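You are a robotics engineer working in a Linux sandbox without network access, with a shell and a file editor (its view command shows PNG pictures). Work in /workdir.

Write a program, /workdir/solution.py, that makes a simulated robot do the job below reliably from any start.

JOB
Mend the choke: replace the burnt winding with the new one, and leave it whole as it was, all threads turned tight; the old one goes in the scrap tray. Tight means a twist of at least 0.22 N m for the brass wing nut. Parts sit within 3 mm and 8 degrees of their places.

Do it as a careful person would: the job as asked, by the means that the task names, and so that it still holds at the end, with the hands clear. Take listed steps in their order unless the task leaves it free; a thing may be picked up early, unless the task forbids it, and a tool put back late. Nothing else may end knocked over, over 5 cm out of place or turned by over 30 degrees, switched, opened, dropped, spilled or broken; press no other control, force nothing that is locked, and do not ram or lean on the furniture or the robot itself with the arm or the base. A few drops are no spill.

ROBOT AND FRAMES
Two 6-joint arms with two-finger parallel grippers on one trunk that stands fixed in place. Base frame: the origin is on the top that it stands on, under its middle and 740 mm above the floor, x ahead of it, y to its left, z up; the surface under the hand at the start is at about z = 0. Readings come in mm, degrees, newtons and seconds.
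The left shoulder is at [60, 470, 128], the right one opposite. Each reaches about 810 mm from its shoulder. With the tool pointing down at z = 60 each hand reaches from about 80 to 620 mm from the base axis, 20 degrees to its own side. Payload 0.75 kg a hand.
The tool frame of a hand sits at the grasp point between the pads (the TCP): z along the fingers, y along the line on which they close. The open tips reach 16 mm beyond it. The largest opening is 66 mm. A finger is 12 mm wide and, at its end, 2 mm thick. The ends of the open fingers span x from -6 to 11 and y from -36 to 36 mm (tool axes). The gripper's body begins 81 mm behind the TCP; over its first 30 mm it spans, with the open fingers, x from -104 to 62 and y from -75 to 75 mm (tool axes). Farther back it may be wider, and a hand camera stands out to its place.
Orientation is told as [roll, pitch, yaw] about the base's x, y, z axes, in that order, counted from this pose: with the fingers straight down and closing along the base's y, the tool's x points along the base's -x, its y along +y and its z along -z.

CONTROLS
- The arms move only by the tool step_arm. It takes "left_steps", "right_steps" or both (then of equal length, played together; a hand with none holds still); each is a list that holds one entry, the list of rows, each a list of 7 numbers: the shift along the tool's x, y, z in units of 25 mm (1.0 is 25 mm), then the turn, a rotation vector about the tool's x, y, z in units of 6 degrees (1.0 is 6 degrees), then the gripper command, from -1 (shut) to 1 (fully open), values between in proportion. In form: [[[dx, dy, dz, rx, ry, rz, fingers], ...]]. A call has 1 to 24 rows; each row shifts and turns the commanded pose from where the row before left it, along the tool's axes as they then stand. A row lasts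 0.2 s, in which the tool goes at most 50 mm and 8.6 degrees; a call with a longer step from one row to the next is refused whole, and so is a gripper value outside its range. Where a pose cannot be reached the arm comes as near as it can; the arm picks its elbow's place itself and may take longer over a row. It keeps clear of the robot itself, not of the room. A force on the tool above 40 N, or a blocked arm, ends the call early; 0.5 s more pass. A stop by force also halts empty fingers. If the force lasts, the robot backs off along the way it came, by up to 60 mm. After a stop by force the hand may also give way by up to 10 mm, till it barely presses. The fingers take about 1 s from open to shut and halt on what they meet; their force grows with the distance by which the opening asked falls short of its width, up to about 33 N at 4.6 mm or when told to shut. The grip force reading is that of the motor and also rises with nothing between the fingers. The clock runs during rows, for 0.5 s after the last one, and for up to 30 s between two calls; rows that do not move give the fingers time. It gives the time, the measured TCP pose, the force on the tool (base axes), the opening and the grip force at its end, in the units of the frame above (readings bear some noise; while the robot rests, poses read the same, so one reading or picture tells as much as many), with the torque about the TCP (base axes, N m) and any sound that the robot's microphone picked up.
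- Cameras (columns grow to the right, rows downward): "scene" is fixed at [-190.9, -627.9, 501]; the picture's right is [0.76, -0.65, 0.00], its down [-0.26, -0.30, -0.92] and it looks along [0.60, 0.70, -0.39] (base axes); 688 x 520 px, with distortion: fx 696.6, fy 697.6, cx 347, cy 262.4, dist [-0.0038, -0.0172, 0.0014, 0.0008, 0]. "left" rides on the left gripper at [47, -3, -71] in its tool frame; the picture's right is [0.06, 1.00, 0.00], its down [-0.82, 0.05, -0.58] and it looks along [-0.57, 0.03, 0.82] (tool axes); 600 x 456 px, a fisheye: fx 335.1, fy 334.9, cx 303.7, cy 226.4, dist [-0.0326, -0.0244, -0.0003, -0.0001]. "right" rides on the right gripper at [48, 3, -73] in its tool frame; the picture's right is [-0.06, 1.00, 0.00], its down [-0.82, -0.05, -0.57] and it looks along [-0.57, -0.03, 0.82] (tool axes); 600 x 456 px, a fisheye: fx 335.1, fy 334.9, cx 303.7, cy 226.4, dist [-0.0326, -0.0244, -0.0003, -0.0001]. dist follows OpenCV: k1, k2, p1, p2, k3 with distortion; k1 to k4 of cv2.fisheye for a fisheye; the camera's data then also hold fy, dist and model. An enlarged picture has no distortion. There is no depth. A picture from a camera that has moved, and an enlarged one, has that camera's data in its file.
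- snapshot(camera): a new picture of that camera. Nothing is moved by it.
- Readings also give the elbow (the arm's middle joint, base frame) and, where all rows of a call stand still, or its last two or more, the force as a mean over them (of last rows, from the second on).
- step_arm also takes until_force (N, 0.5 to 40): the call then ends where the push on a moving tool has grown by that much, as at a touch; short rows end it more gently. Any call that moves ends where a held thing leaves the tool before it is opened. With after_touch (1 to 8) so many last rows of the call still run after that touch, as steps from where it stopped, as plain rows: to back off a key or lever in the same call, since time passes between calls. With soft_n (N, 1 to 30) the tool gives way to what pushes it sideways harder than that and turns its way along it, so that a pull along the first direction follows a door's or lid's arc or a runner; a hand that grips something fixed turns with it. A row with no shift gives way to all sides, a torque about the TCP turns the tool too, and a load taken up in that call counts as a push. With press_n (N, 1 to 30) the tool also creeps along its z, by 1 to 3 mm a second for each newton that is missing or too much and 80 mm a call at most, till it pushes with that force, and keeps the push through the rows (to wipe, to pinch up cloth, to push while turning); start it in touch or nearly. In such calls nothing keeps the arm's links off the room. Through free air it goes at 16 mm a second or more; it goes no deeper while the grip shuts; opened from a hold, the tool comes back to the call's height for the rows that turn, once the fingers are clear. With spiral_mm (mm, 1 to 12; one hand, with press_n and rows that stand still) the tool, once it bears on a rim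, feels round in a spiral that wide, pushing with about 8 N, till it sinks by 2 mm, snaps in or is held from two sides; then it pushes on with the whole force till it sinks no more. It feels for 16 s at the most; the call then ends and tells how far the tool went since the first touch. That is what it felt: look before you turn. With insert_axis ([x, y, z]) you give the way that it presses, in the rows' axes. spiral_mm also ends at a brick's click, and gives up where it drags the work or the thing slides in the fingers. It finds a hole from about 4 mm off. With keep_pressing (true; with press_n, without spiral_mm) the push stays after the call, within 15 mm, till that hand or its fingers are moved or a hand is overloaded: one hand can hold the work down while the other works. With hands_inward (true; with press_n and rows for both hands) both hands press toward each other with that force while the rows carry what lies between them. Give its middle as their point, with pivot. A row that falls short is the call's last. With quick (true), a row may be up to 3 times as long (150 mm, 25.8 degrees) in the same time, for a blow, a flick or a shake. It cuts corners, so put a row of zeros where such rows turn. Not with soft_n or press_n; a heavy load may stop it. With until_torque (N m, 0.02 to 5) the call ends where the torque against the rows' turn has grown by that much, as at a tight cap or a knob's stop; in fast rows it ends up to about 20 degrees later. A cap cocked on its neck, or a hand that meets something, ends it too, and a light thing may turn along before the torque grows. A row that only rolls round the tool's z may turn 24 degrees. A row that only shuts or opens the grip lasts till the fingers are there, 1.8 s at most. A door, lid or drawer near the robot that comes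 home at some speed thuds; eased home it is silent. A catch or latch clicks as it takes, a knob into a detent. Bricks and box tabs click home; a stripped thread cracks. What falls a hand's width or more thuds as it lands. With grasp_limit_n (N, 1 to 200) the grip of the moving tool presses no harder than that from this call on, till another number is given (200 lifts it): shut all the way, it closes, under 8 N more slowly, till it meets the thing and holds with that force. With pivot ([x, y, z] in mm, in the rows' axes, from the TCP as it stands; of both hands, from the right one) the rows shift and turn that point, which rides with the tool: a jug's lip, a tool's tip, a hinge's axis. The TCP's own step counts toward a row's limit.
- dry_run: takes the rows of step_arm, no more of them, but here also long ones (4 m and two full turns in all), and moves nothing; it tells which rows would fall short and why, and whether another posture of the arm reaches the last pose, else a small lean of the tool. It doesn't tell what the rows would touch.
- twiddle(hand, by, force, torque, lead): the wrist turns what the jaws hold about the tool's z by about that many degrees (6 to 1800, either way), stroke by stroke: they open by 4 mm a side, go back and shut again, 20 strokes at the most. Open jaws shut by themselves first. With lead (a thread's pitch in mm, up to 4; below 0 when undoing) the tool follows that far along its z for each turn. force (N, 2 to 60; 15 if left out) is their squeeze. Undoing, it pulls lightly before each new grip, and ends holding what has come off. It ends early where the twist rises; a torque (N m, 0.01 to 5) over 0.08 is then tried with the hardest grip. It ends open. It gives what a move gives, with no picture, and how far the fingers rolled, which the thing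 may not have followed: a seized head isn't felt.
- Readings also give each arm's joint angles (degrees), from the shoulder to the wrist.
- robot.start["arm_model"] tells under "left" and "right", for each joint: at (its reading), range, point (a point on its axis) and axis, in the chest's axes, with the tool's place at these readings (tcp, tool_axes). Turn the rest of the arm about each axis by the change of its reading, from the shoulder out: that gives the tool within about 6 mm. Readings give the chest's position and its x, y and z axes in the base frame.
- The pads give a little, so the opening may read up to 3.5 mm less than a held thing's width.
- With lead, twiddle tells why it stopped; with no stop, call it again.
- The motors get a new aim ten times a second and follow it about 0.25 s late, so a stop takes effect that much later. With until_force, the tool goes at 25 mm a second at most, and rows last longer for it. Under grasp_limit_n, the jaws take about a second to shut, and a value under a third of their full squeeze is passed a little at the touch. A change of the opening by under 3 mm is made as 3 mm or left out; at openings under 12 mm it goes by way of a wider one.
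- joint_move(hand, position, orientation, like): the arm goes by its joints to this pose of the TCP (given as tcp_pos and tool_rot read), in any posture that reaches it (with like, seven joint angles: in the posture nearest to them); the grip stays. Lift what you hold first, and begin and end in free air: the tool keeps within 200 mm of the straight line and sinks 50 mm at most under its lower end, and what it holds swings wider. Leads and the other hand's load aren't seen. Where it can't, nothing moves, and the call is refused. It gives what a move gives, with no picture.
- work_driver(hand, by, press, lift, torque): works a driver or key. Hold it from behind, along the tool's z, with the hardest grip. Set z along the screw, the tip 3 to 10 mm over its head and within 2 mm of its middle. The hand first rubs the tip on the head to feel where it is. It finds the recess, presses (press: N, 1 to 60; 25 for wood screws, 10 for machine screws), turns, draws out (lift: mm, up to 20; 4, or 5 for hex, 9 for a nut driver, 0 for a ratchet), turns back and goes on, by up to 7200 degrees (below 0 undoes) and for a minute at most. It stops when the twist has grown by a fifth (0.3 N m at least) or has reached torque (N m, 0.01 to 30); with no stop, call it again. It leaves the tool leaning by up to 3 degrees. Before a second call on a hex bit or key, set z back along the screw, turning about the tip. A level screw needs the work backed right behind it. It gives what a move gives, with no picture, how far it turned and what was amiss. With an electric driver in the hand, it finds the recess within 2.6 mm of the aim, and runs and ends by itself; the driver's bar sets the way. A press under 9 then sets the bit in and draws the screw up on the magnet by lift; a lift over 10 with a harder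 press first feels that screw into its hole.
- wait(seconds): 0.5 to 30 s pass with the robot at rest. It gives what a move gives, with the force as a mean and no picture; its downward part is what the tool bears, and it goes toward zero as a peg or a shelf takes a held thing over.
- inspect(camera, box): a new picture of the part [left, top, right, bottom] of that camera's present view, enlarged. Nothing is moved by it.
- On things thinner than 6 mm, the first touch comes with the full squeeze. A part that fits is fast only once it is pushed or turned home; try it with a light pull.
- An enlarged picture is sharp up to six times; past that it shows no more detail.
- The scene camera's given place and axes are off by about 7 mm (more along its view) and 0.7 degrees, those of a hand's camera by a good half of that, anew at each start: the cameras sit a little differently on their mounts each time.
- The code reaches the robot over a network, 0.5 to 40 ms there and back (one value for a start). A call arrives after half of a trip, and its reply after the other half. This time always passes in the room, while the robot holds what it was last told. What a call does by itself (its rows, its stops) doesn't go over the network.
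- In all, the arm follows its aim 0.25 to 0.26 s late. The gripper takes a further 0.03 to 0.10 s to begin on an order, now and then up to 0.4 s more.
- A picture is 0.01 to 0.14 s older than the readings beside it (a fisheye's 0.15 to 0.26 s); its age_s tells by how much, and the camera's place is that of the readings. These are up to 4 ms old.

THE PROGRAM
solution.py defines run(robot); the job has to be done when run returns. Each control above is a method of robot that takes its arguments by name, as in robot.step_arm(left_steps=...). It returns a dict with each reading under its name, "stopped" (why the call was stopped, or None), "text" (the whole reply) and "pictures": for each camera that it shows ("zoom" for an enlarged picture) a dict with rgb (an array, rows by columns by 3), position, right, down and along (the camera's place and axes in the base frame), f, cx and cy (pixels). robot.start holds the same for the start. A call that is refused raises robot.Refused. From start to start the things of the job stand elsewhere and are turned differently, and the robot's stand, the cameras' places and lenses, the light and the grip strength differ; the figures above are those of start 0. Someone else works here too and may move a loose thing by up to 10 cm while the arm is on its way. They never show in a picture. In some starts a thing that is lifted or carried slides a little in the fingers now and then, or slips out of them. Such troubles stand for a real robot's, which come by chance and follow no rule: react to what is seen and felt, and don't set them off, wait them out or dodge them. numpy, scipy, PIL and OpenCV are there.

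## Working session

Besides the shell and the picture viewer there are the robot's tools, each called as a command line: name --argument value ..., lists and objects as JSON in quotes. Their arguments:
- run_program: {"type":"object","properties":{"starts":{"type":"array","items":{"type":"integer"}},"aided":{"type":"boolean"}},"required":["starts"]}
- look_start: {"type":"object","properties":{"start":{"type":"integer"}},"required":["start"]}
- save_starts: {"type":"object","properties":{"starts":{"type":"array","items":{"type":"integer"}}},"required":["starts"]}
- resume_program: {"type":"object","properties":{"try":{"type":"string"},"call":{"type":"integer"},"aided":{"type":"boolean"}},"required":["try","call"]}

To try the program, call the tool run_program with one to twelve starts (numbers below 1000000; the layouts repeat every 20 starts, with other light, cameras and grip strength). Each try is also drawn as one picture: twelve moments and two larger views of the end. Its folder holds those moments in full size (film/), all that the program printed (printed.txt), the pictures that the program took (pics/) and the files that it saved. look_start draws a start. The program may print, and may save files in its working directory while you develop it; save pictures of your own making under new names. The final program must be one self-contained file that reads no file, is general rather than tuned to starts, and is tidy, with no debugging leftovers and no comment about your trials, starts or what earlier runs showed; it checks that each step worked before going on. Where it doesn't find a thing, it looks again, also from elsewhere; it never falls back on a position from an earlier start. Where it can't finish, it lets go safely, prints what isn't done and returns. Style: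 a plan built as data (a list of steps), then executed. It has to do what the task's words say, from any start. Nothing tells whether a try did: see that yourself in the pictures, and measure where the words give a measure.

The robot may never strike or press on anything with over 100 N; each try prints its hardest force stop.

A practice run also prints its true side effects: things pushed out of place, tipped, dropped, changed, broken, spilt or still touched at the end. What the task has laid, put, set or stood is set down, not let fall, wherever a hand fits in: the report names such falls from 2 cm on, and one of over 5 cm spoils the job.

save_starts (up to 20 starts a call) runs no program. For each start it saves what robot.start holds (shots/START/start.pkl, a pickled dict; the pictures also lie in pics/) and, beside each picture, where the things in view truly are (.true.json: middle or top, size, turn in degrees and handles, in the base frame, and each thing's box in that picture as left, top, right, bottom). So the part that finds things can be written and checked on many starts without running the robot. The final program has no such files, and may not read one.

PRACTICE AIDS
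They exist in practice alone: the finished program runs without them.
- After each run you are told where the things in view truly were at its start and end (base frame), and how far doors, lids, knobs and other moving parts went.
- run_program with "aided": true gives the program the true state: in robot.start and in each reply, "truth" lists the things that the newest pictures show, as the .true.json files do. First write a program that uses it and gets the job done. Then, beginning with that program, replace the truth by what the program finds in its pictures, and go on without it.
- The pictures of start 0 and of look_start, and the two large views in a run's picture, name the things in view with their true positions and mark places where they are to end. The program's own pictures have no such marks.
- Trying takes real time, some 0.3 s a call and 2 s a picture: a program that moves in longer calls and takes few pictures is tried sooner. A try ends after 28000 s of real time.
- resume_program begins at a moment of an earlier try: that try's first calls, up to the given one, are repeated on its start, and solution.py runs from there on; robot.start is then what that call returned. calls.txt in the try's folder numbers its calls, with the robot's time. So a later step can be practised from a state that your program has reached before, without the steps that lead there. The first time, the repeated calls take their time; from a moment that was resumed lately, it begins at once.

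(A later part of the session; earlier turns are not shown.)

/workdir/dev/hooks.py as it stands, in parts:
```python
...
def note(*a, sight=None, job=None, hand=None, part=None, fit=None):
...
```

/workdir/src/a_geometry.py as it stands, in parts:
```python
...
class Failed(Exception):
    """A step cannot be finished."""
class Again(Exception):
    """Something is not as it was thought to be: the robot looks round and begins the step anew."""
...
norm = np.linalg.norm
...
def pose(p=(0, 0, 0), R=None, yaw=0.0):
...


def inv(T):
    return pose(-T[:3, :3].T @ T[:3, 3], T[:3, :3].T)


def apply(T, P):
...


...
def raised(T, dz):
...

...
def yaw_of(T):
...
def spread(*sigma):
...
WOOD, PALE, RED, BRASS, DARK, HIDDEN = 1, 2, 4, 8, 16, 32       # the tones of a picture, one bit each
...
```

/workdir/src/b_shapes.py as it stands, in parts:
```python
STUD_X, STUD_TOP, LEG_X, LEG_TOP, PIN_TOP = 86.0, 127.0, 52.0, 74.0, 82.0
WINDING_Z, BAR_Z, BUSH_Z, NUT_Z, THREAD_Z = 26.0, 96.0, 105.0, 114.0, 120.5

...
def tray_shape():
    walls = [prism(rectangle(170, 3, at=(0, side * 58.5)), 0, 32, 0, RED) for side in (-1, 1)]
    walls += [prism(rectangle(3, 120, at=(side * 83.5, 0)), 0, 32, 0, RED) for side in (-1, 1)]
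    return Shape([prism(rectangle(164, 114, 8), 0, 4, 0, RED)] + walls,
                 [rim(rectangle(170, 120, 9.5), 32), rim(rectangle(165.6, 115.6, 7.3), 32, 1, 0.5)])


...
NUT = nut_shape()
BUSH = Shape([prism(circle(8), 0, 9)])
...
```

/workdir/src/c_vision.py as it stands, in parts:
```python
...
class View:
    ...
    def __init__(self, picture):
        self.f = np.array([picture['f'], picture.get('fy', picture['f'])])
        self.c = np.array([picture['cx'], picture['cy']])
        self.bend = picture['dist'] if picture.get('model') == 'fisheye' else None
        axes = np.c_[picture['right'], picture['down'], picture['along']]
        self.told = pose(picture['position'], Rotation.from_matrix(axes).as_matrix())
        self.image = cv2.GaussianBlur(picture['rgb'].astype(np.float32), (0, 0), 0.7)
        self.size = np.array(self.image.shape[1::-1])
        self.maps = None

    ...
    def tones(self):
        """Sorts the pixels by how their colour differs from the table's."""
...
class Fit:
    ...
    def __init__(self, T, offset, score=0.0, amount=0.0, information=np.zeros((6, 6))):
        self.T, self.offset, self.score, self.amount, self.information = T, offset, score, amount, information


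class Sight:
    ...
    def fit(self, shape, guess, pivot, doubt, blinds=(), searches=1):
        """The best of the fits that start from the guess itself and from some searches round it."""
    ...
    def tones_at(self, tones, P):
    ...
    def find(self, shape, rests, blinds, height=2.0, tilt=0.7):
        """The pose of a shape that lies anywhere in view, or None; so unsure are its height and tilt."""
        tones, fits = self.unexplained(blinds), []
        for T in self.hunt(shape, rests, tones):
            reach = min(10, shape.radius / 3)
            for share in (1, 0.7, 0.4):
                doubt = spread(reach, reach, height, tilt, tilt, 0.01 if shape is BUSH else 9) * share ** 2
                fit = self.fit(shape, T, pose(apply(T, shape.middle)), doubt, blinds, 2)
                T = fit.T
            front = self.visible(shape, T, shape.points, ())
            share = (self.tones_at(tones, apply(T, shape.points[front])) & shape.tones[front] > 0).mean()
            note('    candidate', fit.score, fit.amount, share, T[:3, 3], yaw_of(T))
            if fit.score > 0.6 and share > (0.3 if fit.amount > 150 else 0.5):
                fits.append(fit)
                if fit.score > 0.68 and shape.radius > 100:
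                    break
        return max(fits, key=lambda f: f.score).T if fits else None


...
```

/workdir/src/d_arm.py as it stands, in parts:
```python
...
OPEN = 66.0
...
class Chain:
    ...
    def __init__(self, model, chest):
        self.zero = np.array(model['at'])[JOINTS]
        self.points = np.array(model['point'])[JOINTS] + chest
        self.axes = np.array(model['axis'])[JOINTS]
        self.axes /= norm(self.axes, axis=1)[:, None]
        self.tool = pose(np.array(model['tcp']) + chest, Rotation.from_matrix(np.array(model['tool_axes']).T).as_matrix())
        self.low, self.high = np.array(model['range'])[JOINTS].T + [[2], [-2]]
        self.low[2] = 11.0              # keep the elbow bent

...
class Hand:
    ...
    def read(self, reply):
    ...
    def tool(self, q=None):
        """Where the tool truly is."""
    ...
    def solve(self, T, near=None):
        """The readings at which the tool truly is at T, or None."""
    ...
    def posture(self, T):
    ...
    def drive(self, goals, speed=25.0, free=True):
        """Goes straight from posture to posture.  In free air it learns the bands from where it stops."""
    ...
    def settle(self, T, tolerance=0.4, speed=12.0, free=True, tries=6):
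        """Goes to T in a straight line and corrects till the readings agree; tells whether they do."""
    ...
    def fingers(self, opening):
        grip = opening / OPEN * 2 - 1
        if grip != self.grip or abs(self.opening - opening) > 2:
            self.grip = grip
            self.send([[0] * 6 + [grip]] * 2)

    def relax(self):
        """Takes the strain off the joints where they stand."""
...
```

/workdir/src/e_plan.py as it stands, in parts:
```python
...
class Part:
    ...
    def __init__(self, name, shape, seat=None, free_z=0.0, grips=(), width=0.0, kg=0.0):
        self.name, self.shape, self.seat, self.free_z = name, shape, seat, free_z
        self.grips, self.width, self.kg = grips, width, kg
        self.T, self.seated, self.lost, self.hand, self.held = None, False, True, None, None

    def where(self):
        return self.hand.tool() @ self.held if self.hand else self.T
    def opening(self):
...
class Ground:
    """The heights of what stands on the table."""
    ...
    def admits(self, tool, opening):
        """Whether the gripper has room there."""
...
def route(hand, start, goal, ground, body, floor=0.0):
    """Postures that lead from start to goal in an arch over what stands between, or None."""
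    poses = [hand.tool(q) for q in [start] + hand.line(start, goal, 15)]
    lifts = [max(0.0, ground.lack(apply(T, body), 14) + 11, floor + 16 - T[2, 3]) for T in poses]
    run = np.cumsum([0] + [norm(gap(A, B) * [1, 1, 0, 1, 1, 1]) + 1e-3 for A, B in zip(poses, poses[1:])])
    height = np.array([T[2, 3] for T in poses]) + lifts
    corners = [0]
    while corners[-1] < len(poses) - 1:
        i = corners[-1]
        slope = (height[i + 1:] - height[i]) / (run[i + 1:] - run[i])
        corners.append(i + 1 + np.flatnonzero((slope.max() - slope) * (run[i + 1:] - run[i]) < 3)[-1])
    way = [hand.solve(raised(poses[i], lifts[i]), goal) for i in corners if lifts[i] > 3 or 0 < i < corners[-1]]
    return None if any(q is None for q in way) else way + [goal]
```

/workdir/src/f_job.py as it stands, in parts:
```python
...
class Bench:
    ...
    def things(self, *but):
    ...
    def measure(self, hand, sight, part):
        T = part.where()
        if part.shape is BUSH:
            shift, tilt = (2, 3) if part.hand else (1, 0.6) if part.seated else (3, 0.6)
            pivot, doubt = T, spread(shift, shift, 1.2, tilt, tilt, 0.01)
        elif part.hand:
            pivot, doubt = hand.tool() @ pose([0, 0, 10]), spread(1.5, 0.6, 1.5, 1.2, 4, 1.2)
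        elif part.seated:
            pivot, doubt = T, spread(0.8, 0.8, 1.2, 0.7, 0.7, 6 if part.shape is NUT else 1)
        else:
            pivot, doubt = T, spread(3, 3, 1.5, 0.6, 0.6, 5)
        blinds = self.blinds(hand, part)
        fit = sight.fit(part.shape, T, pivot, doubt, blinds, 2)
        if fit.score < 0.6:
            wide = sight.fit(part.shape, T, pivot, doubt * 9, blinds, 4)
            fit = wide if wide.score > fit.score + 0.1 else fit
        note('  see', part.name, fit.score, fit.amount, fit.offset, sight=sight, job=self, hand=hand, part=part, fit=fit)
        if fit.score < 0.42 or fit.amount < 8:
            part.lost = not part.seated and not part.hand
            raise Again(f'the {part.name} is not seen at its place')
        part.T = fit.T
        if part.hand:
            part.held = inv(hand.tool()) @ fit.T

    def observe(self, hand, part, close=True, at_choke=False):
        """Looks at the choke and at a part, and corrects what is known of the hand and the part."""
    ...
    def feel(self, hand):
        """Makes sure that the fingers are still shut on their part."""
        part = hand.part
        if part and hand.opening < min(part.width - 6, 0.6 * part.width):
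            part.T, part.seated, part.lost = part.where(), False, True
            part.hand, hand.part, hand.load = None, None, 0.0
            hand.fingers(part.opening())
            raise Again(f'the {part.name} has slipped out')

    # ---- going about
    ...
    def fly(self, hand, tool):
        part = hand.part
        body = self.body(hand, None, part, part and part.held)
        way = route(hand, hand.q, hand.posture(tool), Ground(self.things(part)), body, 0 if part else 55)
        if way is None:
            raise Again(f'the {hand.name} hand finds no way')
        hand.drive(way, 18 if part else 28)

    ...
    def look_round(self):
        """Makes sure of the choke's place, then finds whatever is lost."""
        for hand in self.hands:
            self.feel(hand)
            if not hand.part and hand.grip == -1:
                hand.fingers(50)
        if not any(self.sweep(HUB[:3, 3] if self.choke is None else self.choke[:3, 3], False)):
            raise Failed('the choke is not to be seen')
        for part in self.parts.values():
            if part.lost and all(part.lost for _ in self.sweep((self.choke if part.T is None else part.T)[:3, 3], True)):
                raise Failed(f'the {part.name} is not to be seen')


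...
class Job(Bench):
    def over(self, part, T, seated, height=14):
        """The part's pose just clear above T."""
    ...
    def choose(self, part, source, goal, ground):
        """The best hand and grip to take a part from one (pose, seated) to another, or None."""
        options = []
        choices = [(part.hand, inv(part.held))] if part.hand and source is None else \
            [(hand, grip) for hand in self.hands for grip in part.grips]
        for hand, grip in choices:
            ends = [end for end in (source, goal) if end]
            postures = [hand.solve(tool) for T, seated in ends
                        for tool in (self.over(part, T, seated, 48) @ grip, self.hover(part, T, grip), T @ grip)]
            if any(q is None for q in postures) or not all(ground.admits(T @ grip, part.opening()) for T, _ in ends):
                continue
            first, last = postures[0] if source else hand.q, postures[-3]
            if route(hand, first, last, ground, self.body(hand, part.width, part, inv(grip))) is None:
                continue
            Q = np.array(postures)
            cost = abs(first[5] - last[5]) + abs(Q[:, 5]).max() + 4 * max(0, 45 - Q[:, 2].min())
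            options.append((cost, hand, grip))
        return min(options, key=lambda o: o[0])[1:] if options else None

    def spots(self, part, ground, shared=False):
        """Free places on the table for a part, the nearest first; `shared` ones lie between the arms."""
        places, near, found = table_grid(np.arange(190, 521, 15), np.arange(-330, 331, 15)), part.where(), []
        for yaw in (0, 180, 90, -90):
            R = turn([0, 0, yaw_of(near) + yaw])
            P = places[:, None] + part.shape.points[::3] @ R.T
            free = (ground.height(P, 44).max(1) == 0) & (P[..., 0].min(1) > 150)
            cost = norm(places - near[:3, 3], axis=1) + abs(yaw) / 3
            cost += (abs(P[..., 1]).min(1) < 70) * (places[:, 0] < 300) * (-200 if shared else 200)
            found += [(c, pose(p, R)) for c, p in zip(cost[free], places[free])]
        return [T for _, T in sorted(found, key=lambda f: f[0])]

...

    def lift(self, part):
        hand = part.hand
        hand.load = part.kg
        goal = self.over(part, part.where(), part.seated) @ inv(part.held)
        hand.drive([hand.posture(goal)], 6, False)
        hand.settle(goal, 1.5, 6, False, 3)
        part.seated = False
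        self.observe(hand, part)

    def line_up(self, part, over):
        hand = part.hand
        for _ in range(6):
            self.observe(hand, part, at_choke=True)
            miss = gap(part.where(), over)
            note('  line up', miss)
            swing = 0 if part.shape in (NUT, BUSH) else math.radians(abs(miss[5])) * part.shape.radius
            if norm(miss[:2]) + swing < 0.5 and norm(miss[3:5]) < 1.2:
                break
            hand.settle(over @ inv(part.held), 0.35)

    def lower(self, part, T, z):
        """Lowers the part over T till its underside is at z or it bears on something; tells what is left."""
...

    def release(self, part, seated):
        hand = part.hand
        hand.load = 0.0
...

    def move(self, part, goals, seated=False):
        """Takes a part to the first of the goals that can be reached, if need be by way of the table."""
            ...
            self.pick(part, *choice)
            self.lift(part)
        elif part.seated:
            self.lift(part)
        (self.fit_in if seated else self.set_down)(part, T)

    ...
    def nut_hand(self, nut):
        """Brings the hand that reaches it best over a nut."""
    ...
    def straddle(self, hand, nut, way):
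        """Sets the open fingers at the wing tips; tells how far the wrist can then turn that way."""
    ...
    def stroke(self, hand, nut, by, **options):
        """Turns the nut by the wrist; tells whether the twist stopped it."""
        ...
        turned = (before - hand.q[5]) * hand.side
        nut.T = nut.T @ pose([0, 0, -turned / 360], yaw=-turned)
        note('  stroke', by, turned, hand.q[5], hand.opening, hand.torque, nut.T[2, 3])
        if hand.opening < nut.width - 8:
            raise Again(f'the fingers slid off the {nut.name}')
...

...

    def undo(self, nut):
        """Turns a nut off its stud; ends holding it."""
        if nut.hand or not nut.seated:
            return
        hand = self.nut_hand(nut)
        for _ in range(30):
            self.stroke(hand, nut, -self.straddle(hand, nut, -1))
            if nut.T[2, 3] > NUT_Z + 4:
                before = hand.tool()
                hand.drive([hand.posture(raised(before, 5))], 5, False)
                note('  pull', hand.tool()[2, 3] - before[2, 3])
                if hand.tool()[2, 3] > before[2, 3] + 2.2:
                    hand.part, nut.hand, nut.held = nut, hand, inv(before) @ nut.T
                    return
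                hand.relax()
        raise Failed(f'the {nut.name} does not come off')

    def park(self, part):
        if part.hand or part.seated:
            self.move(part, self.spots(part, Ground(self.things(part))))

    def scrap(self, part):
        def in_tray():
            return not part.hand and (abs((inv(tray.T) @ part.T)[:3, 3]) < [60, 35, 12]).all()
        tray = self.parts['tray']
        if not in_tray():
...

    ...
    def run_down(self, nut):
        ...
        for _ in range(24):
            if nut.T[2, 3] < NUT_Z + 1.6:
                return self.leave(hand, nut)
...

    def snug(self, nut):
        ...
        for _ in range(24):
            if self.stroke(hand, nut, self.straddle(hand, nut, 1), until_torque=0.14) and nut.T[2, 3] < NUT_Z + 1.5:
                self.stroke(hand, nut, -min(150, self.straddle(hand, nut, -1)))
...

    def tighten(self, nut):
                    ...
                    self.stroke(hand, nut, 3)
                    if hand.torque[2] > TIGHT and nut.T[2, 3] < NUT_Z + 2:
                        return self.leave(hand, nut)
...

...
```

```bash
cd /workdir; python3 - <<'E'
p='src/a_geometry.py'; s=open(p).read()
s=s.replace('''def inv(T):''','''def rigid(T):
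    return pose(T[:3, 3], Rotation.from_matrix(T[:3, :3]).as_matrix())


def inv(T):''')
open(p,'w').write(s)
p='src/b_shapes.py'; s=open(p).read()
s=s.replace("0, 32, 0, RED)","0, 32, 0, RED | DARK)").replace("26.0, 96.0, 105.0, 114.0, 120.5","26.0, 96.0, 105.0, 114.0, 120.3")
open(p,'w').write(s)
p='src/c_vision.py'; s=open(p).read()
s=s.replace("self.T, self.offset, self.score, self.amount, self.information = T, offset,","self.T, self.offset, self.score, self.amount, self.information = rigid(T), offset,")
s=s.replace("self.told = pose(picture['position'], Rotation.from_matrix(axes).as_matrix())","self.told = rigid(pose(picture['position'], axes))")
s=s.replace('''            share = (self.tones_at(tones, apply(T, shape.points[front])) & shape.tones[front] > 0).mean()
            note('    candidate', fit.score, fit.amount, share, T[:3, 3], yaw_of(T))
            if fit.score > 0.6 and share > (0.3 if fit.amount > 150 else 0.5):
''','''            seen = self.tones_at(tones, apply(T, shape.points[front]))
            in_view, right = (seen != HIDDEN).mean(), (seen & shape.tones[front] > 0).mean()
            note('    candidate', fit.score, fit.amount, in_view, right / (in_view + 1e-6), T[:3, 3], yaw_of(T))
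            if fit.score > 0.6 and in_view > (0.4 if fit.amount > 150 else 0.6) and right > 0.55 * in_view:
''')
s=s.replace('''            for share in (1, 0.7, 0.4):
                doubt = spread(reach, reach, height, tilt, tilt, 0.01 if shape is BUSH else 9) * share ** 2''','''            for scale in (1, 0.7, 0.4):
                doubt = spread(reach, reach, height, tilt, tilt, 0.01 if shape is BUSH else 9) * scale ** 2''')
s=s.replace("if fit.score > 0.68 and shape.radius > 100:","if fit.score > 0.68 and fit.amount > 150:")
open(p,'w').write(s)
p='src/d_arm.py'; s=open(p).read()
s=s.replace("self.tool = pose(np.array(model['tcp']) + chest, Rotation.from_matrix(np.array(model['tool_axes']).T).as_matrix())","self.tool = rigid(pose(np.array(model['tcp']) + chest, np.array(model['tool_axes']).T))")
s=s.replace("        grip = opening / OPEN * 2 - 1\n        if grip","        grip = min(1.0, opening / OPEN * 2 - 1)\n        if grip")
open(p,'w').write(s)
p='src/e_plan.py'; s=open(p).read()
s=s.replace("        self.T, self.seated, self.lost, self.hand, self.held = None, False, True, None, None\n","        self.T, self.seated, self.lost, self.hand, self.held = None, False, True, None, None\n        self.undone = 0.0\n")
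open(p,'w').write(s)

p='src/f_job.py'; s=open(p).read()
s=s.replace('''        elif part.seated:
            pivot, doubt = T, spread(0.8, 0.8, 1.2, 0.7, 0.7, 6 if part.shape is NUT else 1)
''','''        elif part.seated and part.shape is NUT:
            T = pose([*(self.choke @ part.seat)[:2, 3], T[2, 3]], yaw=yaw_of(T))
            pivot, doubt = T, spread(0.2, 0.2, 1.2, 0.3, 0.3, 6)
        elif part.seated:
            pivot, doubt = T, spread(0.8, 0.8, 1.2, 0.7, 0.7, 1)
''')
s=s.replace('''        way = route(hand, hand.q, hand.posture(tool), Ground(self.things(part)), body, 0 if part else 55)
''','''        way = route(hand, hand.q, hand.posture(tool), Ground(self.things(part)), body, 0 if part else 55)
''')
s=s.replace('''            cost = norm(places - near[:3, 3], axis=1) + abs(yaw) / 3
''','''            reach = np.min([norm((places - hand.chain.points[1])[:, :2], axis=1) for hand in self.hands], 0)
            cost = norm(places - near[:3, 3], axis=1) + abs(yaw) / 3 + 3 * np.maximum(0, reach - 490)
''')
s=s.replace('''            if any(q is None for q in postures) or not all(ground.admits(T @ grip, part.opening()) for T, _ in ends):
                continue
''','''            if any(q is None for q in postures) or not all(ground.admits(T @ grip, part.opening()) for T, _ in ends):
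                continue
            if goal[0][2, 3] < 1 and postures[-1][2] < 48:
                continue
''')
a=s.index('    def lift('); b=s.index('    def line_up(')
s=s[:a]+'''    def lift(self, part):
        """Lifts a part straight up till it is seen to be free."""
        hand, start = part.hand, part.where()
        hand.load = part.kg
        for _ in range(3):
            goal, grip = self.over(part, start, part.seated), inv(part.held)
            hand.drive([hand.posture(goal @ grip)], 6, False)
            hand.settle(goal @ grip, 1.5, 6, False, 3)
            self.observe(hand, part)
            if not part.seated or part.T[2, 3] > part.free_z + 0.5:
                part.seated = False
                return
            if part.T[2, 3] < start[2, 3] + 2:
                break
        self.lower(part, start, start[2, 3])
        self.release(part, True)
        raise Again(f'the {part.name} does not come free')

'''+s[b:]
s=s.replace('''            self.lift(part)
        elif part.seated:
            self.lift(part)
''','''            self.lift(part)
''')
a=s.index('    def undo('); b=s.index('    def scrap(')
s=s[:a]+'''    def undo(self, nut):
        """Turns a nut off its stud; ends holding it."""
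        if nut.hand or not nut.seated:
            return
        hand = self.nut_hand(nut)
        for _ in range(30):
            self.stroke(hand, nut, -self.straddle(hand, nut, -1))
            if nut.undone > THREAD_Z - NUT_Z + 0.5:
                before, nut.undone = hand.tool(), nut.undone - 0.9
                hand.drive([hand.posture(raised(before, 6))], 5, False)
                note('  pull', hand.tool()[2, 3] - before[2, 3])
                if hand.tool()[2, 3] > before[2, 3] + 2.2:
                    nut.T[2, 3] = min(nut.T[2, 3], THREAD_Z)
                    hand.part, nut.hand, nut.held = nut, hand, inv(before) @ nut.T
                    return self.lift(nut)
                hand.relax()
        raise Failed(f'the {nut.name} does not come off')

    def park(self, part):
        if part.shape is NUT:
            self.undo(part)
        if part.hand or part.seated:
            self.move(part, self.spots(part, Ground(self.things(part))))

'''+s[b:]
s=s.replace("        nut.T = nut.T @ pose([0, 0, -turned / 360], yaw=-turned)\n","        nut.T = nut.T @ pose([0, 0, -turned / 360], yaw=-turned)\n        nut.undone -= turned / 360\n")
s=s.replace("if nut.T[2, 3] < NUT_Z + 1.6:","if nut.T[2, 3] < NUT_Z + 2.6:")
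s=s.replace("and nut.T[2, 3] < NUT_Z + 1.5:","and nut.T[2, 3] < NUT_Z + 2:")
s=s.replace('''        for hand in self.hands:
            self.feel(hand)
            if not hand.part and hand.grip == -1:
                hand.fingers(50)
''','''        for hand in self.hands:
            self.feel(hand)
            if hand.part and hand.part.seated:
                self.release(hand.part, True)
            if not hand.part and hand.grip == -1:
                hand.fingers(50)
''')
# release belongs to the bench
a=s.index('    def release('); b=s.index('    def move(')
s=s.replace("if hand.part and hand.part.seated:\n                self.release(hand.part, True)\n","if hand.part and hand.part.seated:\n                self.let_go(hand.part, True)\n")
s=s.replace('''        hand = part.hand
        hand.load = 0.0
        hand.relax()
        part.T, part.seated, part.hand, hand.part = part.where(), seated, None, None
        hand.fingers(part.opening())
        hand.drive([hand.posture(self.hover''','''        hand = part.hand
        self.let_go(part, seated)
        hand.drive([hand.posture(self.hover''')
s=s.replace('''            part.T, part.seated, part.lost = part.where(), False, True
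            part.hand, hand.part, hand.load = None, None, 0.0
            hand.fingers(part.opening())
            raise Again(f'the {part.name} has slipped out')
''','''            self.let_go(part, False)
            part.lost = True
            raise Again(f'the {part.name} has slipped out')

    def let_go(self, part, seated):
        hand = part.hand
        hand.load = 0.0
        hand.relax()
        part.T, part.seated, part.hand, hand.part = part.where(), seated, None, None
        hand.fingers(part.opening())
''')
open(p,'w').write(s)

p='src/e_plan.py'; s=open(p).read()
s=s.replace('''    way = [hand.solve(raised(poses[i], lifts[i]), goal) for i in corners if lifts[i] > 3 or 0 < i < corners[-1]]
    return None if any(q is None for q in way) else way + [goal]
''','''    way = [hand.solve(raised(poses[i], lifts[i]), goal) for i in corners if lifts[i] > 3 or 0 < i < corners[-1]]
    if any(q is None for q in way):
        return route(hand, start, goal, ground, body) if floor else None
    return way + [goal]
''')
open(p,'w').write(s)
E
grep -n "def look_round" -A16 src/f_job.py
```

```text
202:    def look_round(self):
203-        """Makes sure of the choke's place, then finds whatever is lost."""
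204-        for hand in self.hands:
205-            self.feel(hand)
206-            if hand.part and hand.part.seated:
207-                self.let_go(hand.part, True)
208-            if not hand.part and hand.grip == -1:
209-                hand.fingers(50)
210-        if not any(self.sweep(HUB[:3, 3] if self.choke is None else self.choke[:3, 3], False)):
211-            raise Failed('the choke is not to be seen')
212-        for part in self.parts.values():
213-            if part.lost and all(part.lost for _ in self.sweep((self.choke if part.T is None else part.T)[:3, 3], True)):
214-                raise Failed(f'the {part.name} is not to be seen')
215-
216-
217-# ---------------------------------------------------------------- the job
218-
```

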